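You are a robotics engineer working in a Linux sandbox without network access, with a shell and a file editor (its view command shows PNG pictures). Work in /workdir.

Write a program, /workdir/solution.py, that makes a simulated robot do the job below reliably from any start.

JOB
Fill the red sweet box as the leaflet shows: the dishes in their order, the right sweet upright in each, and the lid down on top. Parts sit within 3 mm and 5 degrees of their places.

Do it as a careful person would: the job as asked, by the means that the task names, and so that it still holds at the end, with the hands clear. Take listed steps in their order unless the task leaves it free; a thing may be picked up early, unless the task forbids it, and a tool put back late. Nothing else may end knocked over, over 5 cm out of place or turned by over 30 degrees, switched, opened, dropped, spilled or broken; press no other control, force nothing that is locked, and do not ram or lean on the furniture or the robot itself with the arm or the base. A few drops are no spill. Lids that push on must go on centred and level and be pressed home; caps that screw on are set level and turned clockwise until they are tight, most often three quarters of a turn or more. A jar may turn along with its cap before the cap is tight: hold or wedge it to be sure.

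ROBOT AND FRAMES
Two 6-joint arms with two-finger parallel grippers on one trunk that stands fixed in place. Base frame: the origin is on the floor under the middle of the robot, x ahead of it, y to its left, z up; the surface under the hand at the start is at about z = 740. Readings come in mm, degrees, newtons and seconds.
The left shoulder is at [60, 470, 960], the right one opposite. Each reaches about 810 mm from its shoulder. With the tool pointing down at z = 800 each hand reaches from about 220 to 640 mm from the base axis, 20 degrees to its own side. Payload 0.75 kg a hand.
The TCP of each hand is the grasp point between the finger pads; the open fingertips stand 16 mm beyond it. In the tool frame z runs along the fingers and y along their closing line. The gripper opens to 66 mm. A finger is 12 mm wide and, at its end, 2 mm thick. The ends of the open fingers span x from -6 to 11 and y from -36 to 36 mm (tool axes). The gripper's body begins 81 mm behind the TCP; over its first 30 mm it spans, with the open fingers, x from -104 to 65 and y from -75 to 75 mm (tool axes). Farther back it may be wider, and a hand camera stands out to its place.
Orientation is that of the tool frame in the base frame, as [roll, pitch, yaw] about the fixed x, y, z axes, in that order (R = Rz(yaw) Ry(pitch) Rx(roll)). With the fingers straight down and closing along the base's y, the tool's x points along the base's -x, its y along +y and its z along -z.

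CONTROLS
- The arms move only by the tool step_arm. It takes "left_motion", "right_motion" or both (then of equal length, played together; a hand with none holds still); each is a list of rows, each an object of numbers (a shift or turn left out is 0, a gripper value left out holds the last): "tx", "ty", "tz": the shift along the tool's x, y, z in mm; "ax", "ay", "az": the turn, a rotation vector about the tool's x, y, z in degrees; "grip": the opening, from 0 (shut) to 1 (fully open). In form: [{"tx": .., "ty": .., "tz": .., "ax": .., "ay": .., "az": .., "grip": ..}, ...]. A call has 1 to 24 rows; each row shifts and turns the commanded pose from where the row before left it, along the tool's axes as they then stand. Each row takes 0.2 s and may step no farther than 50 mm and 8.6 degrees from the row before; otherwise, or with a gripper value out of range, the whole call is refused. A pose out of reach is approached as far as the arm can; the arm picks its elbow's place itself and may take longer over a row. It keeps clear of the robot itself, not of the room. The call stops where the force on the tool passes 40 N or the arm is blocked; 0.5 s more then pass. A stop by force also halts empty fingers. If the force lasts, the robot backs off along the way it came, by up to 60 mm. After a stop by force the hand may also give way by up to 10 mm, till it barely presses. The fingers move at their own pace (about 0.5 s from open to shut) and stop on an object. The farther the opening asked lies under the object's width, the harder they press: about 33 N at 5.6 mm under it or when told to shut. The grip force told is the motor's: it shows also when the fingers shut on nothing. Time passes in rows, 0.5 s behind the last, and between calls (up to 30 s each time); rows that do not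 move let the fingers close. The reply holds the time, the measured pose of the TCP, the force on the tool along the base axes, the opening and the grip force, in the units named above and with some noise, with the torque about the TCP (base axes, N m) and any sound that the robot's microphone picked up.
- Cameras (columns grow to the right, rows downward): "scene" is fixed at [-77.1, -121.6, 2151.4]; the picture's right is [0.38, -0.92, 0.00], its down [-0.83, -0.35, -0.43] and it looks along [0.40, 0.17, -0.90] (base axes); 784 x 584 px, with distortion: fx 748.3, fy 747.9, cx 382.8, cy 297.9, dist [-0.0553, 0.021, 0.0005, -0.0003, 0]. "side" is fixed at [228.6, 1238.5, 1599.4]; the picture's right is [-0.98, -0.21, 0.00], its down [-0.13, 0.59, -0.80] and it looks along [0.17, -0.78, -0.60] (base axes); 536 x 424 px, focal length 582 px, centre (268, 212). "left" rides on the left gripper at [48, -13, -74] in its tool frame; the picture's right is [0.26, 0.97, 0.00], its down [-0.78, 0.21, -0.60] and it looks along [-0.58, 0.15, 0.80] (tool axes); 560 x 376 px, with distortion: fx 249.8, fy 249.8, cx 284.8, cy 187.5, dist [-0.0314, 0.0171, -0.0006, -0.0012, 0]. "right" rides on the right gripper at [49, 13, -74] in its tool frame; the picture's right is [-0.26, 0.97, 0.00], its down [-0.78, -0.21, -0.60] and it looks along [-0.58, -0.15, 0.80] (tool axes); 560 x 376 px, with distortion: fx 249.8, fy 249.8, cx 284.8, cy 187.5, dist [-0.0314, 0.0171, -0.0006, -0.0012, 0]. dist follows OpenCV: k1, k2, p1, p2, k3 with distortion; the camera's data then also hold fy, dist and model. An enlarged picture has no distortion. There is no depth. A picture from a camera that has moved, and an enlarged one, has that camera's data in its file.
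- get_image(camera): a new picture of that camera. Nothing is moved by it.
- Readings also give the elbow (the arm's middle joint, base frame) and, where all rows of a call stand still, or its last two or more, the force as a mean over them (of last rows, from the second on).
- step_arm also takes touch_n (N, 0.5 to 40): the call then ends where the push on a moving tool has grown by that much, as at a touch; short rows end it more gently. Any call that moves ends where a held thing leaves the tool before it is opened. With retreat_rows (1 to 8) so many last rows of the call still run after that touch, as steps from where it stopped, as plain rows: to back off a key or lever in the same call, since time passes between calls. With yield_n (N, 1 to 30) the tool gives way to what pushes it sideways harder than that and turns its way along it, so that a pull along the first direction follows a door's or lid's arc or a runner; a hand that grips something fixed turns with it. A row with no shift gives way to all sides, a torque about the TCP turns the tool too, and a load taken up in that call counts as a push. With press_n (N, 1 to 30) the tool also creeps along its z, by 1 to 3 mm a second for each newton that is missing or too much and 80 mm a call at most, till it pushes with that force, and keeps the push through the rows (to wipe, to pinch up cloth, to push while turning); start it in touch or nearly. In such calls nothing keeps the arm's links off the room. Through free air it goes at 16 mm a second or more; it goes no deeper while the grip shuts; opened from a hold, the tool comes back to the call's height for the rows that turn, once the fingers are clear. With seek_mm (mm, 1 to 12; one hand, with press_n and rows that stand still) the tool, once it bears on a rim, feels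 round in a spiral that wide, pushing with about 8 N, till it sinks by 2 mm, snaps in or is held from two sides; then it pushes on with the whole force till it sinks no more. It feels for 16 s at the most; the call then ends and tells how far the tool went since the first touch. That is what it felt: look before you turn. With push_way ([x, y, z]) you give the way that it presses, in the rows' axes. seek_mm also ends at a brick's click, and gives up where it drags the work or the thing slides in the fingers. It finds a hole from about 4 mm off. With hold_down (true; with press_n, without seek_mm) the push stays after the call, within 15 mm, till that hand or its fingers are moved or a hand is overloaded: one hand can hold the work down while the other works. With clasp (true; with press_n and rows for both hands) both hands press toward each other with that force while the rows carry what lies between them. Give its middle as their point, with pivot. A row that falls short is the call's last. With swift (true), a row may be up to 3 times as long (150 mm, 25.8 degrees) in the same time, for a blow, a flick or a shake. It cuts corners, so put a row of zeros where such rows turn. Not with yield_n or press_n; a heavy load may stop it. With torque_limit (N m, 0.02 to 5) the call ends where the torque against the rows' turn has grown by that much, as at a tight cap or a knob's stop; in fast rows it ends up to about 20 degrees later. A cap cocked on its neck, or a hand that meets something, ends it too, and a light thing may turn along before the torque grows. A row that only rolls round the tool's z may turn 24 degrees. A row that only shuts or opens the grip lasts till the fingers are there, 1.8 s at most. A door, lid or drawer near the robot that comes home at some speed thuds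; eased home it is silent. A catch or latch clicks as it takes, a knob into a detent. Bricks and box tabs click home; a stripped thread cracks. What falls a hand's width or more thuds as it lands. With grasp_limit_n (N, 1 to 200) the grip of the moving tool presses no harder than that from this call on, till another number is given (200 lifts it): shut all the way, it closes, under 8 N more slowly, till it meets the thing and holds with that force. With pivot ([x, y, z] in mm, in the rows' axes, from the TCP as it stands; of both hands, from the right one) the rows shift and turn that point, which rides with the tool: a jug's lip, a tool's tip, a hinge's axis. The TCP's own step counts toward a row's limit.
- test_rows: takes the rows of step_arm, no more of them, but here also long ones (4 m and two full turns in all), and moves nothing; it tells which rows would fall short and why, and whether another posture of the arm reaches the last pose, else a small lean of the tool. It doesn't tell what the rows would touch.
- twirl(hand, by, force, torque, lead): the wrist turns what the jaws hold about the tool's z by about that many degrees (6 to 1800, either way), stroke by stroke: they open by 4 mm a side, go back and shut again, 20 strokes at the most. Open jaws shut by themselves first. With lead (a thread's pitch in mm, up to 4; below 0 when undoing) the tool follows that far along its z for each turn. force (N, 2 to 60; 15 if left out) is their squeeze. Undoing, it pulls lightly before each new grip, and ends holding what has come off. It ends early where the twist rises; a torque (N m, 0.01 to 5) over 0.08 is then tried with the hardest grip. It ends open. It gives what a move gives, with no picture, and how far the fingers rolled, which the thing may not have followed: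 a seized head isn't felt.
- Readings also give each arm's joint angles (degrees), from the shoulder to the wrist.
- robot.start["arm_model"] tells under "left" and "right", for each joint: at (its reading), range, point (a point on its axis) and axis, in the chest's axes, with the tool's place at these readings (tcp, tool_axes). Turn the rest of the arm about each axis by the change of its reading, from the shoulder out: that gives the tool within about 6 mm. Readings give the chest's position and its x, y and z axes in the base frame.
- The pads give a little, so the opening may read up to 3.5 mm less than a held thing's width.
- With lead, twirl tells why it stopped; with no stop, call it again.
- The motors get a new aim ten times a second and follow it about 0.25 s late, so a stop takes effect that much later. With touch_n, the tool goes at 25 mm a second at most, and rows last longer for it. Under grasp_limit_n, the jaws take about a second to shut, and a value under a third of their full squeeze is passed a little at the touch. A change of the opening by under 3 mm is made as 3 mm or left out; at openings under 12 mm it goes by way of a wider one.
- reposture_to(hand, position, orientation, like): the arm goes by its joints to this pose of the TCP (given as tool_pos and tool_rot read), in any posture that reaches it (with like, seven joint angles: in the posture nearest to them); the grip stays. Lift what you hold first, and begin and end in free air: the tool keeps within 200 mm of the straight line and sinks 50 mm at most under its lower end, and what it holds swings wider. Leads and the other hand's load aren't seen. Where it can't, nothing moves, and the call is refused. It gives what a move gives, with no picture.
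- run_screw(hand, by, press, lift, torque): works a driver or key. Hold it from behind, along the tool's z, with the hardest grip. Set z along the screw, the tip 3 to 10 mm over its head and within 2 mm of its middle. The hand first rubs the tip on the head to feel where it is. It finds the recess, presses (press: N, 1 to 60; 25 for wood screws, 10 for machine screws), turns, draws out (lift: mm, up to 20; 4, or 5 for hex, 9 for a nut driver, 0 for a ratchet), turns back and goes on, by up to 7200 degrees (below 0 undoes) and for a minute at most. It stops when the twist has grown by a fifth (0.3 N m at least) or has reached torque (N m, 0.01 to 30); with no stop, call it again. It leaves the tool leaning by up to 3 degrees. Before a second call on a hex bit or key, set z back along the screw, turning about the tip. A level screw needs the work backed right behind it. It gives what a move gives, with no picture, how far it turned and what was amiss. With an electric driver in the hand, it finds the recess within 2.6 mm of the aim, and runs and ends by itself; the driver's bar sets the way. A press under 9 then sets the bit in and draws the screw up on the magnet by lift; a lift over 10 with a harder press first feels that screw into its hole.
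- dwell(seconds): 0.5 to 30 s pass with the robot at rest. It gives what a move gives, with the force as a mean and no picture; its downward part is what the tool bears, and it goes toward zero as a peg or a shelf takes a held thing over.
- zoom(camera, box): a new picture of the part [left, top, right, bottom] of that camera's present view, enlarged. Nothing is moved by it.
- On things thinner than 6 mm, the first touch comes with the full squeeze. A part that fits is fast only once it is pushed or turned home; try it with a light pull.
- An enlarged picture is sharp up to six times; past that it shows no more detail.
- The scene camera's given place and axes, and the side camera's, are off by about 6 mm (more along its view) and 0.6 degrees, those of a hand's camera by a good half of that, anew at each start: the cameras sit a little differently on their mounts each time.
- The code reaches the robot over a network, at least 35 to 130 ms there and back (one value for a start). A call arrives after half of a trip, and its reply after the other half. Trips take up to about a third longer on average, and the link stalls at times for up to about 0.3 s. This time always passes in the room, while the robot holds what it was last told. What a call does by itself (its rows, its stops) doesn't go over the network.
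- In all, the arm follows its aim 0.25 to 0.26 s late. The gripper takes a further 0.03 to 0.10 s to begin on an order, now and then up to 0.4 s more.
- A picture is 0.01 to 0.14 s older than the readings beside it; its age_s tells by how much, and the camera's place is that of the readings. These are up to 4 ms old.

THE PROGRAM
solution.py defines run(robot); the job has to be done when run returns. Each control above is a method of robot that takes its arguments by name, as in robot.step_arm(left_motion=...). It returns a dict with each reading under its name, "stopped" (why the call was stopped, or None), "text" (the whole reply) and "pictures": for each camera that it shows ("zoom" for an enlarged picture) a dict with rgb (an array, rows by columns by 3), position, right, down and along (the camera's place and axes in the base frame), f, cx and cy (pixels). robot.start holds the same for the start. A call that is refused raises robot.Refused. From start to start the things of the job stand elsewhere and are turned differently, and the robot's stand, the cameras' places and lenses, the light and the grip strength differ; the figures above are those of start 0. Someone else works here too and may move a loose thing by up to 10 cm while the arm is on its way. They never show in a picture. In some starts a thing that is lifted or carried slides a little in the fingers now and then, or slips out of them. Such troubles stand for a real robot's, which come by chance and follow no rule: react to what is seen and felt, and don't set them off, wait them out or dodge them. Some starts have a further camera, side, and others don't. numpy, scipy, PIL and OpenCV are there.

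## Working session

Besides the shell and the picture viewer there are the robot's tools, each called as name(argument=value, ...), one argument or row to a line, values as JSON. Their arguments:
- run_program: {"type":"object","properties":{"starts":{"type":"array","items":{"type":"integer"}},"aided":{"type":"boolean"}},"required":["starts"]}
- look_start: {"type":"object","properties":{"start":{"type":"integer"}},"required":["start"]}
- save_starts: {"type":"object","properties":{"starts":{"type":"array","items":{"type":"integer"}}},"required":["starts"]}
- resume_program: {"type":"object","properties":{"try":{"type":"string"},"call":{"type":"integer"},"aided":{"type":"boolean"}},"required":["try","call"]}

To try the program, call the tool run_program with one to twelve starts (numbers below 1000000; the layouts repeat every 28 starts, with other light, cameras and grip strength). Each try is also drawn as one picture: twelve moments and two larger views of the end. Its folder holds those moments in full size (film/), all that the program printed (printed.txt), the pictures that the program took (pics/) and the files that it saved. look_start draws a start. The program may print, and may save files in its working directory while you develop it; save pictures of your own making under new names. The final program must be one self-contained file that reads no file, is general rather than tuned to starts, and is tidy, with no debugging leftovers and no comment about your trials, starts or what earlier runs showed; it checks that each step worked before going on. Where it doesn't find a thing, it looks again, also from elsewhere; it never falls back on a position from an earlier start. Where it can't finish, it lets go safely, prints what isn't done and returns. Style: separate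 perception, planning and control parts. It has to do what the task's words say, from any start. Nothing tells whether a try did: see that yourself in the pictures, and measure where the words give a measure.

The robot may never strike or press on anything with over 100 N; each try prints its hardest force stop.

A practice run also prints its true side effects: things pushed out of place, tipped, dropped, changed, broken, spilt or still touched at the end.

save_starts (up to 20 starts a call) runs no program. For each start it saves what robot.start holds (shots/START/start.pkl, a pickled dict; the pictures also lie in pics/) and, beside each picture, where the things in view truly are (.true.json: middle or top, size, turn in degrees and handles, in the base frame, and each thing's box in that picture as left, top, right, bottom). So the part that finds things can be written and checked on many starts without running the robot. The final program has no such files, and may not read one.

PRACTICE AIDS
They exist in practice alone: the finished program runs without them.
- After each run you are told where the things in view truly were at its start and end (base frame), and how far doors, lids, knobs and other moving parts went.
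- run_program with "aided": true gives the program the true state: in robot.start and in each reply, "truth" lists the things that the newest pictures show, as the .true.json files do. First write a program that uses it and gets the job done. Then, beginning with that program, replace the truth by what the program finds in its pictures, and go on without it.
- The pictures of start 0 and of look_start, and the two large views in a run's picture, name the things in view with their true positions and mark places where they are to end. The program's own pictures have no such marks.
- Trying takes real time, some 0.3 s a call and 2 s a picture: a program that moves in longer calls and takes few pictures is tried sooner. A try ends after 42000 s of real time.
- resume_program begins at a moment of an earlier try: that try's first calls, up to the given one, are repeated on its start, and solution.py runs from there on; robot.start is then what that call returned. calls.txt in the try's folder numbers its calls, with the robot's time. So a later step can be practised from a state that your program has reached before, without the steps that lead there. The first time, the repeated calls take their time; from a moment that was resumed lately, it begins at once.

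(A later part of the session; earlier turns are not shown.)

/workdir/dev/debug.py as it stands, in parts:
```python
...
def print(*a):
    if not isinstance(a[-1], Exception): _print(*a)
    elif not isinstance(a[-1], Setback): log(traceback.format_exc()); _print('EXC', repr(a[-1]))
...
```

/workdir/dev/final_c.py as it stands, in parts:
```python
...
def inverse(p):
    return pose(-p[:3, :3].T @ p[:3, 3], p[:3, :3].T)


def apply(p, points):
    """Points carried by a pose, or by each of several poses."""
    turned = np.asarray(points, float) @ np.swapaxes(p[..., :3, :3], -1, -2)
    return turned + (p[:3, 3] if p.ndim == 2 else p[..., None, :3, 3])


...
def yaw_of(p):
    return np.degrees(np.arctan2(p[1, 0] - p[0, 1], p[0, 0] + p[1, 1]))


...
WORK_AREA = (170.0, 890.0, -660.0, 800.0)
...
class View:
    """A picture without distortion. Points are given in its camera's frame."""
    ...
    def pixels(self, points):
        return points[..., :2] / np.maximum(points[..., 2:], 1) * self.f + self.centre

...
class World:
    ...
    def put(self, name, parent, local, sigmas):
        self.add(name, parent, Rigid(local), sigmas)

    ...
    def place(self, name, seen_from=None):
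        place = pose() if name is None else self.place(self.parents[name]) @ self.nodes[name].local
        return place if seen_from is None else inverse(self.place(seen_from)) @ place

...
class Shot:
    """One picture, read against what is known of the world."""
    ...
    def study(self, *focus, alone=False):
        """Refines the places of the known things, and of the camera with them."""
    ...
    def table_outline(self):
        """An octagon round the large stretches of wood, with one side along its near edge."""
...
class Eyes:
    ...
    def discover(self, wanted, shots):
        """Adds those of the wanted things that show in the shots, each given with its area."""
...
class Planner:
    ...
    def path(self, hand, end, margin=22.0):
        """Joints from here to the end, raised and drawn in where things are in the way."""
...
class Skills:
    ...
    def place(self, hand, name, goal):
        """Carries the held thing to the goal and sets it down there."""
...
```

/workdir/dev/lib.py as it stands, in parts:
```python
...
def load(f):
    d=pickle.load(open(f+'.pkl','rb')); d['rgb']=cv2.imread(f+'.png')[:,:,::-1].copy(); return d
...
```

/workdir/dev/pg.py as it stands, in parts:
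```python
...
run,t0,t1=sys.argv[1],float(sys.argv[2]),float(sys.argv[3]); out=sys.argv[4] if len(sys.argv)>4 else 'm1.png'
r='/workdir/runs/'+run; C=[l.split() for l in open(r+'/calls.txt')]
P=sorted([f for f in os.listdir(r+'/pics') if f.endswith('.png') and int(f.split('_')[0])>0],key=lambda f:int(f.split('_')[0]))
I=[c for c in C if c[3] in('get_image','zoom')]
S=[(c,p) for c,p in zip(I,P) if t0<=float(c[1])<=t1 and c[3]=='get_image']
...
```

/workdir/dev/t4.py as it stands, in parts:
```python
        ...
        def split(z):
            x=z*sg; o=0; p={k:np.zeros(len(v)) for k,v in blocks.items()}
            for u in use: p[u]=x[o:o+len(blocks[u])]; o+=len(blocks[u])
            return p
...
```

```bash
cd /workdir; cat src/e*.py; cat dev/build.sh; cat dev/debug.py; cat dev/lib.py
```

```text
# ======================================================================================
# Perception: one Kalman filter over a tree of frames (arms, cameras and things)
# ======================================================================================

DRIFT = np.array([0.7, 0.7, 0.7, 0.3, 0.3, 0.3])  # what the arm's error model leaves over
DRIFT_RANGE = 60.0                                # joint travel over which that changes
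TOPPLED = 42.0                                    # the tilt from which a sweet is off its foot
ON_EDGE = 65.0                                    # the tilt from which a dish stands on a wall


class Setback(Exception):
    """A step did not work out; the job goes on from what is seen next."""


class Frames(dict):
    def __missing__(self, name):
        raise Setback(f"{name} has been lost from sight")


class Rigid:
    def __init__(self, local):
        self.local = local

    def state(self):
        return self.local, np.eye(6)

    def correct(self, change):
        self.local = twisted(self.local, change)


class Linkage:
    """An arm whose true joint angles differ from the readings with posture and load."""

    SIGMAS = np.r_[[1.6] * 6, [0.9] * 12, 0.0, 0.2, 0.5, 1.0, 1.0, 0.0]

    def __init__(self):
        self.joints = np.zeros(6)
        self.weights = np.zeros((4, 6))

    @staticmethod
    def features(joints):
        angles = np.radians(joints)
        return np.stack([np.ones_like(angles), np.sin(angles), np.cos(angles),
                         gravity_torques(joints)], -2)

    def errors(self, joints):
        return (self.features(joints) * self.weights).sum(-2)

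    def state(self):
        chain = forward(self.joints + self.errors(self.joints))
        return chain[0], np.tile(joint_slopes(*chain), 4) * self.features(self.joints).ravel()

    def correct(self, change):
        self.weights = self.weights + change.reshape(4, 6)

    @property
    def local(self):
        return self.tool_at(self.joints)

    def tool_at(self, joints):
        return forward(joints + self.errors(joints))[0]

    def joints_for(self, tool):
        joints = true = backward(tool)
        for _ in range(3):
            joints = true - self.errors(joints)
        return joints


class World:
    def __init__(self):
        self.nodes, self.parents, self.spans = Frames(), Frames(), {}
        self.table = rectangle(*WORK_AREA)
        self.woods, self.last_seen = {}, {}
        self.doubted = set()  # things that may lean, lie on their side or be mistaken
        self.elusive = set()  # things that a search of the whole table did not turn up
        self.mirages = []     # names and spots of things that a close look did not bear out
        self.cov = np.zeros((0, 0))
        self.openings = {}
        for hand in HANDS:
            self.put(hand + " shoulder", None, pose(SHOULDER[hand]), (3, 3, 3, 0.3, 0.3, 0.3))
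            self.add(hand + " arm", hand + " shoulder", Linkage(), Linkage.SIGMAS)
            self.put(hand + " wrist", hand + " arm", pose(), (2, 2, 2, 0.7, 0.7, 0.7))
            self.put(hand, hand + " wrist", pose(), DRIFT)

    @property
    def things(self):
        return [name for name in SHAPES if name in self.nodes]

    def children(self, parent):
        return [name for name in self.things if self.parents[name] == parent]

    def add(self, name, parent, node, sigmas):
        if name not in self.spans:
            self.spans[name] = slice(len(self.cov), len(self.cov) + len(sigmas))
            self.cov = np.pad(self.cov, (0, len(sigmas)))
        self.nodes[name], self.parents[name] = node, parent
        self.cov[self.spans[name]] = self.cov[:, self.spans[name]] = 0
        self.loosen(name, sigmas)

    def put(self, name, parent, local, sigmas):
        self.add(name, parent, Rigid(local), sigmas)

    def forget(self, name):
        for child in self.children(name):
            self.forget(child)
        if name in self.nodes:
            place = self.place(name)
            if name not in self.doubted or name not in self.last_seen:
                self.last_seen[name] = shifted(SHAPES[name].standing(*place[:2, 3], yaw_of(place)), UP * 14)
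            del self.nodes[name]

    def is_last_resort(self, name, spot):
        """Whether a thing was last at this spot, and has been found nowhere else."""
        return name in self.elusive & set(self.last_seen) and norm((self.last_seen[name][:3, 3] - spot)[:2]) < 10

    def is_mirage(self, name, spot):
        return not self.is_last_resort(name, spot) and any(
            other == name and norm((there - spot)[:2]) < 20 for other, there in self.mirages)

    def is_taken(self, name, spot):
        """Whether another thing of the same kind is known to be at this spot."""
        kind = SWEETS if name in SWEETS else DISHES if name in DISHES else ()
        return any(norm(self.place(other)[:3, 3] - spot) < 16 for other in self.obstacles(name, *self.doubted)
                   if other in kind)

    def whereabouts(self, name):
        return self.place(name) if name in self.nodes else self.last_seen[name]

    def loosen(self, name, sigmas):
        self.cov[self.spans[name], self.spans[name]] += np.diag(np.square(sigmas))

    def freedom(self, name):
        """The twists (columns) by which a thing typically strays when it is nudged."""
        if self.parents[name] in HANDS:
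            turns = (0, 0, 0) if name in BALLS else (0.4, 3, 0.2)
            return carry_twist(PINCH, self.nodes[name].local[:3, 3]) * (1, 0.15, 1, *turns)
        if name in SWEETS:
            return np.diag((1, 1, 0.3, 0, 0, 0) if name in BALLS else (1, 1, 0.3, 1, 1, 0))
        rocks = 1.0 if self.parents[name] else 0.0 if name in ("box", "board") else 0.2
        return np.diag(np.r_[1, 1, rocks, np.array((rocks, rocks, 1)) * 60 / SHAPES[name].radius])

    def nudge(self, name, size):
        freedom = self.freedom(name) * size
        self.cov[self.spans[name], self.spans[name]] += freedom @ freedom.T

    def pin(self, name, local, sigmas):
        """Takes in that a thing has about this pose in its parent's frame."""
        place, slopes = self.relation(name, self.parents[name])
        self.update(slopes, twist_between(place, local), np.diag(np.square(sigmas)))

    def is_firm(self, name):
        return self.cov.diagonal()[self.spans[name]].max() < 0.7

    def read(self, readings):
        for hand in HANDS:
            joints = told_joints(readings, hand)
            kept = np.exp(-norm(joints - self.joints(hand)) / DRIFT_RANGE)
            self.nodes[hand + " arm"].joints = joints
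            self.openings[hand] = readings[hand + "_opening"]
            self.nodes[hand].correct((kept - 1) * twist_between(pose(), self.nodes[hand].local))
            self.cov[self.spans[hand]] *= kept
            self.cov[:, self.spans[hand]] *= kept
            self.loosen(hand, DRIFT * np.sqrt(1 - kept ** 2))

    def frame(self, name):
        """A frame's pose in the base frame, and its twist for each unit of the state."""
        if name is None:
            return pose(), np.zeros((6, len(self.cov)))
        outer, slopes = self.frame(self.parents[name])
        local, own = self.nodes[name].state()
        place = outer @ local
        slopes = carry_twist(outer[:3, 3], place[:3, 3]) @ slopes
        slopes[:, self.spans[name]] += both_axes(outer[:3, :3]) @ own
        return place, slopes

    def relation(self, name, seen_from):
        (place, slopes), (outer, outer_slopes) = self.frame(name), self.frame(seen_from)
        slopes = slopes - carry_twist(outer[:3, 3], place[:3, 3]) @ outer_slopes
        return inverse(outer) @ place, both_axes(outer[:3, :3].T) @ slopes

    def place(self, name, seen_from=None):
        place = pose() if name is None else self.place(self.parents[name]) @ self.nodes[name].local
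        return place if seen_from is None else inverse(self.place(seen_from)) @ place

    def update(self, slopes, misses, noise, gate=np.inf):
        """Takes in a measurement, unless it is more surprising than the gate allows."""
        total = slopes @ self.cov @ slopes.T + noise
        if misses @ np.linalg.solve(total, misses) > gate:
            return False
        gain = np.linalg.solve(total, slopes @ self.cov).T
        self.cov -= gain @ total @ gain.T
        self.cov = (self.cov + self.cov.T) / 2
        for name, node in self.nodes.items():
            node.correct(gain[self.spans[name]] @ misses)
        return True

    def joints(self, hand):
        return self.nodes[hand + " arm"].joints

    def arm_parts(self, hand):
        return (self.nodes[hand + " shoulder"].local, self.nodes[hand + " arm"],
                self.nodes[hand + " wrist"].local @ self.nodes[hand].local)

    def tool_at(self, hand, joints):
        shoulder, arm, wrist = self.arm_parts(hand)
        return shoulder @ arm.tool_at(joints) @ wrist

    def joints_for(self, hand, tool):
        """The joint readings at which the tool truly has this pose."""
        shoulder, arm, wrist = self.arm_parts(hand)
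        return arm.joints_for(inverse(shoulder) @ tool @ inverse(wrist))

    def joints_within_reach(self, hand, tool):
        """The joints for this pose, or for one nearer to the shoulder if it is too far."""
        inward = unit((SHOULDER[hand] - tool[:3, 3]) * (1, 1, 0))
        for pull in range(0, 300, 2):
            joints = self.joints_for(hand, shifted(tool, inward * pull))
            if joints[2] > JOINT_LOW[2] - 6:
                break
        return joints

    def obstacles(self, *besides):
        return [name for name in self.things if name not in besides and self.parents[name] not in HANDS]

    def clearance(self, points, names):
        """How far each point is from the table, the robot and these things, up to 40 mm."""
        result = np.minimum(points[..., 2] - TABLE_Z, beyond_robot(points)).clip(max=40.0)
        for name in names:
            shape, place = SHAPES[name], self.place(name)
            near = np.hypot(points[..., 0] - place[0, 3], points[..., 1] - place[1, 3]) < shape.radius + 40
            result[near] = np.minimum(result[near], shape.distance(apply(inverse(place), points[near])))
        return result

    def beyond_outline(self, name, points):
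        """How far points are from a thing, seen from above."""
        if name not in self.nodes:
            return np.full(points.shape[:-1], np.inf)
        place = self.place(name)
        return SHAPES[name].outline.distance((points - place[:3, 3]) @ about(2, yaw_of(place)))

    def beyond_table(self, points):
        return self.table.distance(points)

    def resting(self, name, place):
        """The parent and the pose of a thing that rests at this spot."""
        shape, spot = SHAPES[name], place[:3, 3]
        standing = shape.standing(*spot[:2], yaw_of(place))
        if name != "box" and "box" in self.nodes and self.beyond_outline("box", spot) < -10:
            if name == "lid":
                return "box", shifted(standing, UP * BOX_FLANGE)
            return "box", shifted(standing, UP * (BOX_FLOOR + DISH_FLOOR * (name in SWEETS)))
        if name in SWEETS and "board" in self.nodes:
            return None, resting_sweet(shape, spot, self.place("board"))
        if name == "lid" and self.beyond_outline("board", apply(standing, shape.rim)).min() < 0:
            return None, shifted(standing, UP * BOARD_TOP)
        return None, standing

    def settle(self, name, place, doubt):
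        """Notes a thing as resting about at this place."""
        parent, rest = self.resting(name, place)
        rim = apply(rest, SHAPES[name].rim)
        gap = min([self.beyond_outline(other, rim).min() for other in self.obstacles(name)], default=99)
        height, rock = 0.15, 0.1
        if name == "leaflet" or gap < 2 and name not in ("box", "board"):
            height = rock = min(doubt, 5.0)
        sigmas = np.array([doubt, doubt, height, rock, rock, 2.0])
        if name in SWEETS:
            sigmas *= (1, 1, 0.4, name not in BALLS, name not in BALLS, 0)
        if name in SWEETS or gap < 2:
            self.doubted.add(name)
        self.put(name, parent, inverse(self.place(parent)) @ rest, sigmas)

    def hold(self, name, hand, local):
        """Notes a thing as gripped, which ends all doubt about where it is."""
        self.put(name, hand, local, (0.3,) * 6)
        self.nudge(name, 1.0)
        self.doubted.discard(name)
        self.elusive.discard(name)
        self.last_seen.pop(name, None)
        self.mirages.clear()

    def perch(self, name, place, sigmas):
        """Notes a thing as lying just so, on whatever bears it."""
        parent = self.resting(name, place)[0]
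        self.put(name, parent, inverse(self.place(parent)) @ place, sigmas)

    def note_axis(self, name, axes, merits):
        """Notes how a sweet rests, from the merits of the directions that its axis may have."""
        place, toppled = self.place(name), axes[:, 2] < np.cos(np.radians(TOPPLED))
        rise = place[2, 3] - self.resting(name, place)[1][2, 3]
        propped = any(abs(self.beyond_outline(other, place[:3, 3])) < 17 for other in self.obstacles(name))
        # A ball that is off its foot lies higher. That counts most for foil, which mirrors other colours.
        hint = np.clip(rise - (3.2 if self.parents[name] else 4.6), -2.5, 2.5)
        hint = hint if name in BALLS and rise < 9.5 and not propped else -1.5
        merits = merits + toppled * hint * (17 if name == "foil" else 2)
        if toppled[merits.argmax()] or rise > 5:
            odds = np.exp((merits - merits.max()) / 2) * (axes @ axes[merits.argmax()] > 0.8)
            self.perch(name, pose(place[:3, 3], leaning(unit(odds @ axes))), (2, 2, 2, 0, 0, 0))
        else:
            self.settle(name, place, 2.0)
#!/bin/bash
cd /workdir; if [ "$1" = final ]; then cat src/*.py > solution.py; else cat src/*.py $1 dev/debug.py > solution.py; fi; python -m py_compile solution.py && wc -l solution.py


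# ---------------------------------------------------------------- development harness
import pickle, time, traceback
np.set_printoptions(precision=1, suppress=True, linewidth=200)
_D = dict(n=0, t=0, calls=[], truth={}, job=None, last=None, ncall=0)
_LOG = open('log.txt', 'w')
_print = print
def print(*a):
    if not isinstance(a[-1], Exception): _print(*a)
    elif not isinstance(a[-1], Setback): log(traceback.format_exc()); _print('EXC', repr(a[-1]))
def log(*a): _print(f"{_D['t']:6.1f} c{_D['ncall']}", *a, file=_LOG, flush=True)
_KEY={'lacquer sweet box':'box','sweet box lid':'lid','small mooncake':'mooncake','green tea cake':'tea','red foil sweet':'foil','long sweet board':'board'}
class _Robot:
    def __init__(s, r): s.r = r; s.start = r.start; s.Refused = r.Refused; _D['last'] = {k: v for k, v in r.start.items() if k not in ('pictures', 'arm_model')}
    def __getattr__(s, name):
        def call(**k):
            r = getattr(s.r, name)(**k); _D['ncall'] += 1
            for t in r.get('truth') or (): _D['truth'][_KEY.get(t['name'], t['name'].split()[0])] = t
            if 'left_tool_pos' in r:
                _D['t'] = r['t']; _D['last'] = {a: b for a, b in r.items() if a not in ('pictures', 'truth')}
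                extra = [l for l in r['text'].split('\n') if not l.startswith(('t:', 'left_', 'right_', 'chest', 'left joints allow', 'right joints allow', 'stops so far')) and l.strip()]
                if extra: log('   !!', ' | '.join(extra)[:200])
            return r
        return call
def _wrap(cls, name, before=None, after=None):
    f = getattr(cls, name)
    def g(self, *a, **k):
        if before: before(self, *a, **k)
        r = f(self, *a, **k)
        if after: after(self, r, *a, **k)
        return r
    setattr(cls, name, g)
def _shot(self, shot, camera, points=None):
    _D['n'] += 1; shot.n = f"p{_D['n']:03d}"; v = shot.view
    cv2.imwrite(shot.n + '.jpg', v.rgb[:, :, ::-1], [cv2.IMWRITE_JPEG_QUALITY, 96, cv2.IMWRITE_JPEG_SAMPLING_FACTOR, cv2.IMWRITE_JPEG_SAMPLING_FACTOR_444])
    shot.meta = dict(camera=camera, f=v.f, cx=v.centre[0], cy=v.centre[1], position=v.told_pose[:3, 3], right=v.told_pose[:3, 0], down=v.told_pose[:3, 1], along=v.told_pose[:3, 2], read=_D['last'], truth=dict(_D['truth']), before=_dump(self.world))
    pickle.dump(shot.meta, open(shot.n + '.pkl', 'wb'))
def _dump(w): return dict(nodes={k: dict(vars(n)) for k, n in w.nodes.items()}, parents=dict(w.parents), spans=dict(w.spans), cov=w.cov.astype(np.float32), openings=dict(w.openings), extra=dict(table=dict(vars(w.table)), doubted=set(w.doubted), woods=dict(w.woods)))
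def _studied(self, r, *a, **k):
    if not hasattr(self, 'n'): return
    self.meta['after'] = {k: self.world.place(k, self.camera) for k in self.world.things + list(HANDS)}; self.meta['scores'] = dict(self.scores)
    pickle.dump(self.meta, open(self.n + '.pkl', 'wb'))
    if self.scores and self.hand: log('   ', self.n, self.camera[0], ' '.join(f'{k}{int(100 * v)}' for k, v in self.scores.items()))
_wrap(Eyes, 'shoot', after=_shot); _wrap(Shot, 'study', after=_studied); _wrap(Shot, 'study_fingers', after=_studied)
def _follow0(self, path, pace, *a, **k): self._q0 = self.world.joints(self.hand); self._lag0 = self.lag.values.copy(); self._aim0 = self.aim
def _follow(self, r, path, pace, *a, **k): _D['calls'].append(dict(hand=self.hand, q0=self._q0, want=np.array(path[-1]), q=self.world.joints(self.hand), aim=self.aim, aim0=self._aim0, lag=self._lag0, pace=pace, t=_D['t']))
_wrap(Arm, 'follow', _follow0, _follow)
_wrap(Arm, 'line', after=lambda s, r, tool, *a, **k: log('      line z', round(tool[2, 3] - 740, 1), 'miss', twist_between(tool, s.tool), 'F', _D['last'][s.hand + '_ft_force']))
_wrap(Arm, 'grip', after=lambda s, r, o, **k: log('   grip', round(o, 1), k, '->', s.opening, _D['last'][s.hand + '_gripper_force']))
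def _tilt(g): return int(round(np.degrees(np.arcsin(g[2, 0]))))
def _pick0(s, move): name = move.name; s._grip = move.grip; log('PICK', name, move.hand, 'tilt', _tilt(move.grip), 'cost', round(move.cost, 1), 'to', move.goal.parent or move.goal.local[:2, 3], 'at', s.world.place(name)[:3, 3], 'lean', round(tilt_of(s.world.place(name))), 'TRUE', _D['truth'].get(name, {}).get('centre'), _D['truth'].get(name, {}).get('tilt'))
_wrap(Skills, 'pick', _pick0)
_wrap(Skills, 'check_hold', after=lambda s, r, hand, name, *a: log('   held', name, 'vs plan', twist_between(inverse(s._grip), s.world.place(name, hand)), 'open', s.world.openings[hand]))
def _true(name):
    T = _D['truth']
    if name not in T or 'box' not in T: return ''
    b, t = T['box'], T[name]; d = about(2, -b['yaw']) @ (np.array(t['centre']) - b['centre'])
    return f"TRUE r={norm(d[:2]):.1f} a={wrap(np.degrees(np.arctan2(d[1], d[0])) - 30, 60):.1f} foot={t['foot_top_z']} tilt={t['tilt']} yaw={wrap(t['yaw'] - b['yaw'], 60):.0f}"
_wrap(Skills, 'place', after=lambda s, r, hand, name, goal: log('PLACED', name, (s.offset(name), _true(name)) if goal.parent else twist_between(goal.local, s.world.place(name))))
_wrap(Skills, 'slide_box', lambda s, m, sh: log('SLIDE', m.name, m.hand, sh, s.world.place('box')[:3, 3], round(yaw_of(s.world.place('box')), 1)), lambda s, r, *a: log('SLID', s.world.place('box')[:3, 3], round(yaw_of(s.world.place('box')), 1)))
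_wrap(Skills, 'survey', after=lambda s, r, *a, **k: log('SURVEY', f"p{_D['n']:03d}", 'missing', [k for k in SHAPES if k not in s.world.things]))
_wrap(World, 'note_axis', after=lambda s, r, name, axes, m: log('AXIS', name, 'rest', round(m[0], 1), 'up', round(m[axes[:, 2] > .74].max(), 1), 'toppled', round(m[axes[:, 2] < .74].max(), 1), 'best', round(np.degrees(np.arccos(axes[m.argmax(), 2].clip(-1, 1)))), '->', round(tilt_of(s.place(name))), 'TRUE', _D['truth'].get(name, {}).get('tilt')))
_wrap(Setback, '__init__', lambda s, m: log('SETBACK', m))
def _tr(name): t = _D['truth'].get(name, {}); return f"TRUE {t.get('centre')} {t.get('tilt')} {t.get('yaw')}"
_wrap(Shot, 'hunt', lambda s, name, guess: (s.meta.update(hunt=(name, guess)), pickle.dump(s.meta, open(s.n + '.pkl', 'wb'))), lambda s, r, name, guess: log('  HUNT', s.n, name, r and (s.world.place(name)[:3, 3], round(tilt_of(s.world.place(name))), round(yaw_of(s.world.place(name)))), _tr(name)))
_wrap(Skills, 'examine', after=lambda s, r, name: name in SWEETS or log('EXAMINED', name, s.world.place(name)[:3, 3], round(tilt_of(s.world.place(name))), round(yaw_of(s.world.place(name))), _tr(name)))
_wrap(Shot, 'proves', after=lambda s, r, name: r or log('   UNPROVEN', s.n, name, round(s.scores.get(name, -1), 2), 'wood', s.wood.round(2).tolist()))
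_wrap(Skills, 'tip_over', lambda s, name: log('TIPOVER', name))
_wrap(Job, 'audit', after=lambda s, r: log('AUDIT', s.audited))
_wrap(Skills, '__init__', lambda s, r: _D.update(job=s))
_run = run
def run(robot):
    t0 = time.time()
    try: _run(_Robot(robot)); _D['job'].eyes.look_closely('scene', 'box')
    except Exception: log(traceback.format_exc()); print(traceback.format_exc()[-600:])
    log('END real', round(time.time() - t0), 'cpu', round(time.process_time())); pickle.dump(_D['calls'], open('moves.pkl', 'wb'))
import glob, pickle, json, sys, time
sys.path.insert(0,'/workdir/dev'); from mont import mont
for _f in sorted(glob.glob('/workdir/src/*.py')): exec(compile(open(_f).read(),_f,'exec'))
np.set_printoptions(precision=2, suppress=True, linewidth=200)
KEY={'lacquer sweet box':'box','sweet box lid':'lid','small mooncake':'mooncake','green tea cake':'tea','red foil sweet':'foil','long sweet board':'board'}
def key(n): return KEY.get(n,n.split()[0])
def truth(s):
    T={}
    for f in glob.glob(f'/workdir/shots/{s}/pics/*.true.json'):
        for t in json.load(open(f))['things']: T[key(t['name'])]=t
    return T
def start(s): return pickle.load(open(f'/workdir/shots/{s}/start.pkl','rb'))
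def load(f):
    d=pickle.load(open(f+'.pkl','rb')); d['rgb']=cv2.imread(f+'.png')[:,:,::-1].copy(); return d
def canvas(view,s=2): return cv2.resize((255*(view.rgb[:,:,::-1]/255.)**.75).astype(np.uint8),None,fx=s,fy=s,interpolation=cv2.INTER_CUBIC)
def draw(view,C,s=2,im=None,col=(255,255,0),text=None):
    if im is None: im=canvas(view,s)
    uv=(view.pixels(C)+.5)*s-.5
    for u,v in uv: cv2.circle(im,(int(u*8),int(v*8)),11,col,-1,cv2.LINE_AA,3)
    if text and len(uv): cv2.putText(im,text,tuple(int(a) for a in uv.mean(0)),0,.45,col,1,cv2.LINE_AA)
    return im
def shot_of(run, n):
    f=sorted(glob.glob(f'/workdir/runs/{run}*'))[0]+f'/p{int(n):03d}'
    d=pickle.load(open(f+'.pkl','rb')); d['rgb']=cv2.imread(f+'.jpg')[:,:,::-1].copy()
    w=World(); b=d['before']; w.nodes={}
    for k,v in b['nodes'].items():
        n=Linkage() if 'weights' in v else Rigid(None); vars(n).update(v); w.nodes[k]=n
    w.parents=dict(b['parents']); w.spans=dict(b['spans']); w.cov=b['cov'].astype(float); w.openings=dict(b['openings'])
    for k,v in b.get('extra',{}).items(): setattr(w,k,v)
    s=Shot(w,d["camera"],View(d)); s.meta=d
    t=w.table; w.table=rectangle(*WORK_AREA)
    if isinstance(t,dict): vars(w.table).update(t)
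    w.woods.setdefault("scene camera",np.array([.14,-.25,4.9]))
    return s
def overlay(s, places=None, names=None, scale=2):
    places=places or {k:s.world.place(k,s.camera) for k in s.world.things}
    places={k:p for k,p in places.items() if k in SHAPES}
    bl=s.blockers(places); im=canvas(s.view,scale)
    for k,p in places.items():
        if names and k not in names: continue
        e=s.edges(k,p,bl)
        if len(e): draw(s.view,apply(p,e.middles),scale,im,(0,255,0) if k=='box' else (255,255,0))
    return im
def replay(run, ns):
    w=None
    for n in ns:
        s=shot_of(run,n)
        if w is None: w=s.world
        else: w.read(s.meta['read']); s.world=w
        yield s
```

```bash
cd /workdir/dev; cat ../src/c_kinematics.py; sed -n 1,147p ../src/h_control.py; grep -n "class Sheet" -A45 ../src/b_parts.py; grep -n "def beyond_robot" -A12 ../src/*.py; ls ../runs/027_start840015/pics | head; cat ../runs/027_start840015/pics/817_scene.json
```

```text
# ======================================================================================
# Kinematics of the arms
# ======================================================================================

HANDS = ("left", "right")
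SHOULDER = {"left": np.array([60.0, 470.0, 960.0]), "right": np.array([60.0, -470.0, 960.0])}
DECK_FRONT, DECK_TOP, PEDESTAL_RADIUS = 180.0, 825.0, 130.0
JOINT_STOPS = ((-116.0, -76.0, 24.0, -106.0, 8.0, -174.5), (116.0, 69.5, 170.0, 106.0, 123.0, 174.5))
JOINT_LOW = np.array([-110.0, -70.0, 30.0, -100.0, 16.0, -171.0])  # the range that plans keep to
JOINT_HIGH = np.array([110.0, 67.5, 165.0, 100.0, 118.0, 171.0])
UPPER_ARM = np.array([60.0, 0.0, 300.0])
CRANK = np.degrees(np.arctan2(UPPER_ARM[0], UPPER_ARM[2]))
FOREARM = 300.0
TOOL = pose((199.5, 0.0, 0.0), about(1, 90))
LINKS = (((0, 0, 0), 2, 0), ((0, 0, 0), 1, 0), (UPPER_ARM, 1, -90),  # offset, axis, zero
         ((FOREARM, 0, 0), 0, 0), ((0, 0, 0), 1, 0), ((0, 0, 0), 0, 0))


def forward(joints):
    """The tool's pose from the shoulder, and a point and the axis of each joint."""
    place, points, axes = np.eye(4), [], []
    for (offset, axis, zero), angle in zip(LINKS, joints):
        place = place @ pose(offset, about(axis, angle + zero))
        points.append(place[:3, 3])
        axes.append(place[:3, axis])
    return place @ TOOL, np.array(points), np.array(axes)


def joint_slopes(tool, points, axes):
    """The tool's twist for a degree of each joint."""
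    return np.c_[np.radians(np.cross(axes, tool[:3, 3] - points)), axes].T


def backward(tool):
    """The joints for a pose (or several) from the shoulder; too far, the arm is straight."""
    x, y, z = (tool[..., :3, 3] - tool[..., :3, 2] * TOOL[0, 3]).T
    upper, span = norm(UPPER_ARM), np.sqrt(x * x + y * y + z * z)
    cosines = ((upper ** 2 + span ** 2 - FOREARM ** 2) / (2 * upper * span),
               (FOREARM ** 2 + span ** 2 - upper ** 2) / (2 * FOREARM * span))
    at_shoulder, at_wrist = np.degrees(np.arccos(np.clip(cosines, -1, 1)))
    waist, rise = np.degrees(np.arctan2((y, z), (x, np.hypot(x, y))))
    forearm = about(2, waist) @ about(1, at_wrist - rise)
    w = (TOOL[:3, :3] @ np.swapaxes(tool[..., :3, :3], -1, -2) @ forearm).T
    wrist = np.degrees(np.arctan2((w[1, 0], np.hypot(w[0, 1], w[0, 2]), w[0, 1]),
                                  (-w[2, 0], w[0, 0], w[0, 2])))
    return np.array([waist, 90 - rise - at_shoulder - CRANK, at_shoulder + at_wrist + CRANK, *wrist]).T


def gravity_torques(joints):
    """What the arm's own weight does to each joint, in N m."""
    _, shoulder, elbow, roll, bend, _ = np.radians(joints).T
    level, steep = np.sin(shoulder + elbow), -np.cos(shoulder + elbow)
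    at_elbow = 3.4 * level + 0.63 * (level * np.cos(bend) - steep * np.cos(roll) * np.sin(bend))
    return np.array([0 * roll, at_elbow + 6.1 * np.sin(shoulder + np.radians(CRANK)), at_elbow,
                     -0.63 * level * np.sin(roll) * np.sin(bend),
                     0.63 * (level * np.cos(roll) * np.cos(bend) - steep * np.sin(bend)), 0 * roll]).T


def beyond_robot(points):
    """How far points are from the robot's deck and from the pedestals of its arms."""
    pedestals = [norm((points - shoulder)[..., :2], axis=-1) - PEDESTAL_RADIUS for shoulder in SHOULDER.values()]
    return np.min([np.maximum(points[..., 0] - DECK_FRONT, points[..., 2] - DECK_TOP), *pedestals], axis=0)


def told_tool_pose(readings, hand):
    roll, pitch, yaw = readings[hand + "_tool_rot"]
    return pose(readings[hand + "_tool_pos"], about(2, yaw) @ about(1, pitch) @ about(0, roll))


def told_joints(readings, hand):
    return backward(shifted(told_tool_pose(readings, hand), -SHOULDER[hand]))


# ======================================================================================
# Control: moving the soft arms to where the fingers truly have to be
# ======================================================================================

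FULL_OPENING = 66.0
ROW_KEYS = ("tx", "ty", "tz", "ax", "ay", "az")


class JointLag:
    """How far each joint stays behind its command: a sag, and friction against its motion."""

    FRICTION = np.array([0.35, 0.7, 0.4, 0.1, 0.1, 0.1])
    SCATTER = np.array([0.6, 0.6, 0.6, 0.13, 0.13, 0.13])  # of the tool, from move to move

    def __init__(self):
        self.values = np.r_[0, -0.6, 0.25, 0, 0, 0, self.FRICTION]
        self.cov = np.diag(np.r_[[0.4] * 6, 0.25 * self.FRICTION]) ** 2

    def scatter(self, joints):
        root = np.linalg.solve(joint_slopes(*forward(joints)), np.diag(self.SCATTER))
        return root @ root.T + np.eye(6) * 0.05 ** 2

    def lead(self, ways):
        return self.values[:6] + ways * self.values[6:]

    def learn(self, lag, ways, moved, scatter):
        """Takes in the lag at the end of a move, of joints that ran or should have run."""
        self.cov += np.diag(np.r_[[1.0] * 6, self.FRICTION ** 2 / 3]) * 0.0003 * (1 + norm(moved))
        ran = moved * np.sign(ways) > 0.06
        telling = ran | ((np.abs(ways) == 1) & ((lag - self.lead(ways)) * ways > 0))
        rows = np.c_[np.eye(6), np.diag(np.sign(ways))][telling]
        gain = np.linalg.solve(rows @ self.cov @ rows.T + scatter[telling][:, telling], rows @ self.cov).T
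        self.values += gain @ np.clip(lag[telling] - rows @ self.values, -1.5, 1.5)
        self.cov -= gain @ rows @ self.cov
        self.values[6:] = np.clip(self.values[6:], 0.4 * self.FRICTION, 2 * self.FRICTION)


class Arm:
    def __init__(self, robot, world, hand):
        self.robot, self.world, self.hand = robot, world, hand
        self.aim = world.joints(hand)
        self.lag = JointLag()
        self.readings = robot.start

    @property
    def tool(self):
        return self.world.place(self.hand)

    @property
    def opening(self):
        return self.world.openings[self.hand]

    def rows_to(self, aim):
        step = inverse(forward(self.aim)[0]) @ forward(aim)[0]
        shift, rotation = step[:3, 3], turn_vector(step[:3, :3])
        if norm(shift) > 49 or norm(rotation) > 8.5:
            return self.rows_to((self.aim + aim) / 2) + self.rows_to(aim)
        self.aim = aim
        return [dict(zip(ROW_KEYS, np.r_[shift, rotation].tolist()))]

    def play(self, rows, **options):
        """Runs the rows. If they end early, the arm goes on from where the tool has got to."""
        for first in range(0, len(rows), 24):
            try:
                self.read(self.robot.step_arm(**{self.hand + "_motion": rows[first:first + 24]}, **options))
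                stop = self.readings["stopped"]
                trouble = stop or ("out of reach" in self.readings["text"] and "fell short")
            except self.robot.Refused as refusal:
                stop, trouble = None, f"was refused: {refusal}"
            if trouble:
                self.aim, self.lag = self.world.joints(self.hand), JointLag()
                if not stop:
                    self.aim_at_tool()
                raise Setback(f"the {self.hand} arm {trouble}")

    def read(self, readings):
        self.readings = readings
        self.world.read(readings)

    def aim_at_tool(self):
        """Makes the measured pose the commanded one, as a stop does by itself."""
        position, orientation, joints = (self.readings[f"{self.hand}_{reading}"]
                                         for reading in ("tool_pos", "tool_rot", "joint angles"))
        with contextlib.suppress(self.robot.Refused):
            self.read(self.robot.reposture_to(hand=self.hand, position=position, orientation=orientation, like=joints))

    def grip(self, opening, **options):
        self.play([{"grip": opening / FULL_OPENING}], **options)

    def follow(self, path, pace, opening=None, learn=True):
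        """Runs along joint readings at this many mm a row, easing in and out."""
        path = np.vstack([self.world.joints(self.hand), np.clip(path, *JOINT_STOPS)])
        tools = [forward(joints)[0] for joints in path]
        twists = np.array([twist_between(a, b) for a, b in itertools.pairwise(tools)])
        effort = np.maximum(norm(twists[:, :3], axis=1), 5 * norm(twists[:, 3:], axis=1)) / pace
        effort = np.r_[0, np.cumsum(effort)]
        count = np.arange(int(effort[-1] + 1.3 + min(effort[-1], 1.7)))
        speeds = np.minimum(1, np.minimum(0.4 + 0.4 * count, 0.12 * 2.5 ** count[::-1].clip(0, 3)))
        marks = np.r_[0, np.cumsum(speeds)] / speeds.sum() * effort[-1]
        wanted = np.array([np.interp(marks, effort, joint) for joint in path.T]).T
        scatter = self.lag.scatter(path[-1])
        firmness = np.minimum(1, np.ptp(path, axis=0) / np.sqrt(0.4 * np.diag(scatter)))
        ways = np.sign(np.diff(wanted, axis=0)) * firmness
        aims = np.clip(wanted[1:] + self.lag.lead(ways), *JOINT_STOPS)
        rows = [row for aim in aims for row in self.rows_to(aim)]
        if opening is not None and abs(opening - self.opening) > 1.5:
            rows[0]["grip"] = opening / FULL_OPENING
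        self.play(rows)
        if learn and not self.is_held_up(self.world.tool_at(self.hand, path[-1])):
            joints = self.world.joints(self.hand)
            self.lag.learn(self.aim - joints, ways[-1], joints - path[0], scatter)

    def line(self, tool, pace=12.0, opening=None, learn=True):
        """Goes straight to a pose of the tool."""
        start, twist = self.tool, twist_between(self.tool, tool)
        shares = np.linspace(0, 1, 2 + int(norm(twist[:3]) / 25))[1:]
        path = [self.world.joints_within_reach(self.hand, twisted(start, twist * share))
                for share in shares]
        if np.abs(path[-1] - self.world.joints(self.hand)).max() > 90:
            raise Setback(f"the {self.hand} wrist is at the end of its range")
        self.follow(path, pace, opening, learn)

    def miss(self, tool):
        twist = twist_between(self.tool, tool)
        return max(norm(twist[:3] * (1, 1, 0.5)), norm(twist[3:]))

    def is_held_up(self, tool):
        """Whether the hand has come to bear on something above this pose."""
        return self.tool[2, 3] > tool[2, 3] + 1.8 and self.readings[self.hand + "_ft_force"][2] > 3.5

    def settle(self, tool, tolerance, opening=None):
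        """Goes to a pose, and again till the readings agree. Gives the height by which the hand
        is held up, if it gets no farther on a second descent."""
        bumped = False
        for _ in range(5):
            if self.miss(tool) < tolerance and opening is None:
                break
            self.line(tool, opening=opening)
            opening, excess = None, self.tool[2, 3] - tool[2, 3]
            if self.is_held_up(tool):
                if bumped:
                    return excess
                bumped = True
                self.line(shifted(tool, UP * (excess + 3)))
        return 0.0
215:class Sheet(Shape):
216-    piece = 20.0
217-    fewest = 8
218-
219-    def __init__(self, outline, top, lean=0.0):
220-        super().__init__()
221-        self.lean = lean
222-        self.add_bands([outline.corners(z=z) for z in (0, top)], "o=")
223-        self.prisms = [(outline, top, np.inf)]
224-
225-
226-class Sweet(Shape):
227-    """A round sweet; its origin lies at the height where it is gripped."""
228-
229-    symmetry = 0.0
230-    roughness = 0.7
231-    OUTLINE_PIECES = 24
232-
233-    def __init__(self, profile, waist):
234-        super().__init__()
235-        self.waist, self.foot = waist, profile[0][0]
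236-        self.width = 2 * max(r for r, _ in profile)
237-        self.shoulder = max(z for r, z in profile if r > 0.45 * self.width) - waist  # its side is steep up to here
238-        self.skin = np.array([heading(a) * r + UP * (z - waist)
239-                              for r, z in profile for a in range(0, 360, 10)])
240-        self.add_bands([circle(r).corners(1.2, z - waist) for r, z in profile], "." * len(profile))
241-        self.prisms = [(circle(self.width / 2), profile[-1][1] - waist, np.inf)]
242-
243-    def lying(self, position, rotation):
244-        return pose((*position[:2], TABLE_Z - (self.skin @ rotation[2]).min()), rotation)
245-
246-    def edges(self, eye):
247-        along = unit(-eye)
248-        right = unit(np.cross(along, (0.31, 0.95, 0.0)))
249-        rays = self.skin - eye
250-        flat = rays @ np.c_[right, np.cross(along, right)] / (rays @ along)[:, None]
251-        hull = cv2.convexHull((flat * norm(eye)).astype(np.float32), returnPoints=False)[:, 0]
252-        hull = np.r_[hull, hull[0]]
253-        run = np.r_[0, np.cumsum(norm(np.diff(flat[hull], axis=0), axis=1))]
254-        marks = np.linspace(0, run[-1], self.OUTLINE_PIECES + 1)
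255-        points = np.array([np.interp(marks, run, c) for c in self.skin[hull].T]).T
256-        return Edges.joined([Edges(np.stack([points[:-1], points[1:]], 1)), super().edges(eye)])
257-
258-
259-class Cake(Sweet):
260-    """A drum with two rings moulded into its top."""
../src/c_kinematics.py:61:def beyond_robot(points):
../src/c_kinematics.py-62-    """How far points are from the robot's deck and from the pedestals of its arms."""
../src/c_kinematics.py-63-    pedestals = [norm((points - shoulder)[..., :2], axis=-1) - PEDESTAL_RADIUS for shoulder in SHOULDER.values()]
../src/c_kinematics.py-64-    return np.min([np.maximum(points[..., 0] - DECK_FRONT, points[..., 2] - DECK_TOP), *pedestals], axis=0)
../src/c_kinematics.py-65-
../src/c_kinematics.py-66-
../src/c_kinematics.py-67-def told_tool_pose(readings, hand):
../src/c_kinematics.py-68-    roll, pitch, yaw = readings[hand + "_tool_rot"]
../src/c_kinematics.py-69-    return pose(readings[hand + "_tool_pos"], about(2, yaw) @ about(1, pitch) @ about(0, roll))
../src/c_kinematics.py-70-
../src/c_kinematics.py-71-
../src/c_kinematics.py-72-def told_joints(readings, hand):
../src/c_kinematics.py-73-    return backward(shifted(told_tool_pose(readings, hand), -SHOULDER[hand]))
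000_left.json
000_left.png
000_right.json
000_right.png
000_scene.json
000_scene.png
000_side.json
000_side.png
001_scene.json
001_scene.png
{"position": [43.7, 122.4, 2218.3], "right": [-0.3664, -0.9305, 0.0], "down": [-0.8942, 0.3521, -0.2765], "along": [0.2573, -0.1013, -0.961], "f": 748.3, "cx": 382.8, "cy": 297.9, "fy": 747.9, "dist": [-0.0553, 0.021, 0.0005, -0.0003, 0], "model": "radial", "age_s": 0.028}
```

```bash
cd /workdir/dev; cat > leaf.py <<'E'
"""How far the leaflet (and board) moved between the first and last scene picture of each try."""
from lib import *
import os
def view(f,j):
    d=json.load(open(j)); d['rgb']=cv2.imread(f)[:,:,::-1].copy(); return View(d)
def find(v):
    w=World(); w.put('scene camera',None,v.told_pose,(1e-3,)*6); s=Shot(w,'scene',v); w.table=s.table_outline()
    e=Eyes.__new__(Eyes); e.world=w; e.discover(['leaflet'],[(s,WORK_AREA)]); s.study()
    return w.place('leaflet') if 'leaflet' in w.things else None
for r in sys.argv[1:]:
    r='/workdir/runs/'+os.path.basename(r)
    P=sorted(glob.glob(r+'/pics/*_scene.png'),key=lambda f:int(os.path.basename(f).split('_')[0]))
    a,b=[find(view(f,f[:-3]+'json')) for f in (P[2],P[-1])]
    if a is None or b is None: print(r,'none'); continue
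    mid=(150,0,0); print(os.path.basename(r),a[:3,3].round(),'moved',(apply(b,mid)-apply(a,mid))[:2].round(1),'turn',round(yaw_of(b)-yaw_of(a),1))
E
python leaf.py ../runs/02[3467]_*
```

```text
023_start20 [671. 207. 736.] moved [-1.8 -8.2] turn -0.2
023_start21 [674. -44. 740.] moved [0. 0.] turn -0.0
023_start22 [700. 100. 747.] moved [-0. -0.] turn -0.0
023_start23 [682.  92. 745.] moved [-0.2 -0. ] turn 0.0
023_start24 [638.  35. 737.] moved [0. 0.] turn 0.0
023_start25 [692. 120. 738.] moved [-0. -0.] turn 0.0
024_start26 [698.  27. 748.] moved [0.8 0.4] turn 0.0
024_start27 [669. 124. 744.] moved [-0.  -0.1] turn 0.0
024_start43 [655. -96. 741.] moved [-0. -0.] turn -0.0
024_start45 [ 695. -107.  748.] moved [-0.3 -0. ] turn 0.0
024_start56 [725. 181. 739.] moved [ 0. -0.] turn -0.0
024_start60 [693. -58. 750.] moved [ 0.1 -0. ] turn -0.0
026_start1009 [741. -26. 746.] moved [0. 0.] turn 0.0
026_start20011 [700.  46. 746.] moved [0. 0.] turn -0.0
026_start300003 [696. -51. 750.] moved [10.7 -9.1] turn 0.3
026_start437 [695. -96. 744.] moved [0. 0.] turn 0.0
026_start5550 [701. -16. 742.] moved [-0.1  0. ] turn 0.0
026_start777000 [738. 169. 749.] moved [ 0. -0.] turn -0.0
027_start14005 [642. 209. 743.] moved [ 0. -0.] turn -0.0
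027_start280008 [739. 187. 737.] moved [-0. -0.] turn -0.0
027_start2802 [684.  96. 740.] moved [ 0. -0.] turn 0.0
027_start56007 [709. 118. 739.] moved [-0. -0.] turn -0.0
027_start840015 [ 650. -101.  741.] moved [82.1 16.5] turn 9.3
/workdir/runs/027_start8403 none
```

```bash
cd /workdir/dev; cat > leaf2.py <<'E'
"""Follows the leaflet's picture through all whole scene pictures of a try."""
import sys,os,glob,cv2,json,numpy as np
from lib import *
def view(f,j):
    d=json.load(open(j)); d['rgb']=cv2.imread(f)[:,:,::-1].copy(); return View(d)
def find(v):
    w=World(); w.put('scene camera',None,v.told_pose,(1e-3,)*6); s=Shot(w,'scene',v); w.table=s.table_outline()
    e=Eyes.__new__(Eyes); e.world=w; e.discover(['leaflet'],[(s,WORK_AREA)]); s.study()
    return w.place('leaflet') if 'leaflet' in w.things else None
for r in sys.argv[1:]:
    r='/workdir/runs/'+os.path.basename(r); C=[l.split() for l in open(r+'/calls.txt')]
    P=sorted([f for f in os.listdir(r+'/pics') if f.endswith('.png') and int(f.split('_')[0])>0],key=lambda f:int(f.split('_')[0]))
    I=[c for c in C if c[3] in('get_image','zoom')]
    S=[(c[1],r+'/pics/'+p) for c,p in zip(I,P) if p.endswith('scene.png')][1:]
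    for k in range(4):
        v=view(S[k][1],S[k][1][:-3]+'json'); a=find(v)
        if a is not None: break
    if a is None: print(r,'none'); continue
    uv=v.pixels(apply(inverse(v.told_pose)@a,np.array([(15,-150,0),(15,150,0),(170,-150,0),(170,150,0.)])))
    x0,y0=np.maximum(uv.min(0),12).astype(int); x1,y1=uv.max(0).astype(int); g=lambda f:cv2.imread(f,0)
    T=g(S[0][1])[y0:y1,x0:x1]; out=[]; last=(0,0)
    for t,f in S:
        m=cv2.matchTemplate(g(f),T,cv2.TM_CCOEFF_NORMED); _,sc,_,p=cv2.minMaxLoc(m); d=(int(p[0]-x0),int(p[1]-y0))
        if d!=last: out.append((t,d,round(sc,2))); last=d
    print(os.path.basename(r),'found in',k,'last',S[-1][0],'of',C[-1][1],out)
E
python leaf2.py ../runs/02[3467]_*
```

```text
023_start20 found in 0 last 978.0 of 1014.4 []
023_start21 found in 0 last 1192.3 of 1224.5 []
023_start22 found in 0 last 927.9 of 959.4 []
023_start23 found in 0 last 935.3 of 989.9 []
023_start24 found in 0 last 1012.1 of 1061.2 []
023_start25 found in 0 last 1054.0 of 1092.5 []
024_start26 found in 0 last 893.2 of 948.5 []
024_start27 found in 0 last 1054.6 of 1117.2 []
024_start43 found in 0 last 1225.3 of 1261.6 []
024_start45 found in 0 last 1616.6 of 1658.1 []
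024_start56 found in 0 last 1119.1 of 1155.1 []
024_start60 found in 0 last 1276.0 of 1308.3 []
026_start1009 found in 0 last 1280.0 of 1322.2 []
026_start20011 found in 0 last 1045.2 of 1091.0 []
026_start300003 found in 0 last 1198.6 of 1256.3 []
026_start437 found in 0 last 1382.5 of 1417.8 []
026_start5550 found in 0 last 1019.0 of 1060.9 []
026_start777000 found in 0 last 1133.5 of 1166.7 []
027_start14005 found in 0 last 857.4 of 893.1 []
027_start280008 found in 0 last 1079.2 of 1110.7 []
027_start2802 found in 0 last 1095.8 of 1136.1 []
027_start56007 found in 0 last 1055.9 of 1088.6 []
027_start840015 found in 0 last 1299.9 of 1388.8 [('1220.8', (-14, -29), 0.38), ('1240.4', (-20, -39), 0.26), ('1260.9', (-21, -37), 0.29), ('1285.3', (-18, -29), 0.38)]
027_start8403 found in 0 last 996.8 of 1031.1 [('126.7', (190, -55), 0.68), ('996.8', (-253, -78), 0.53)]
```

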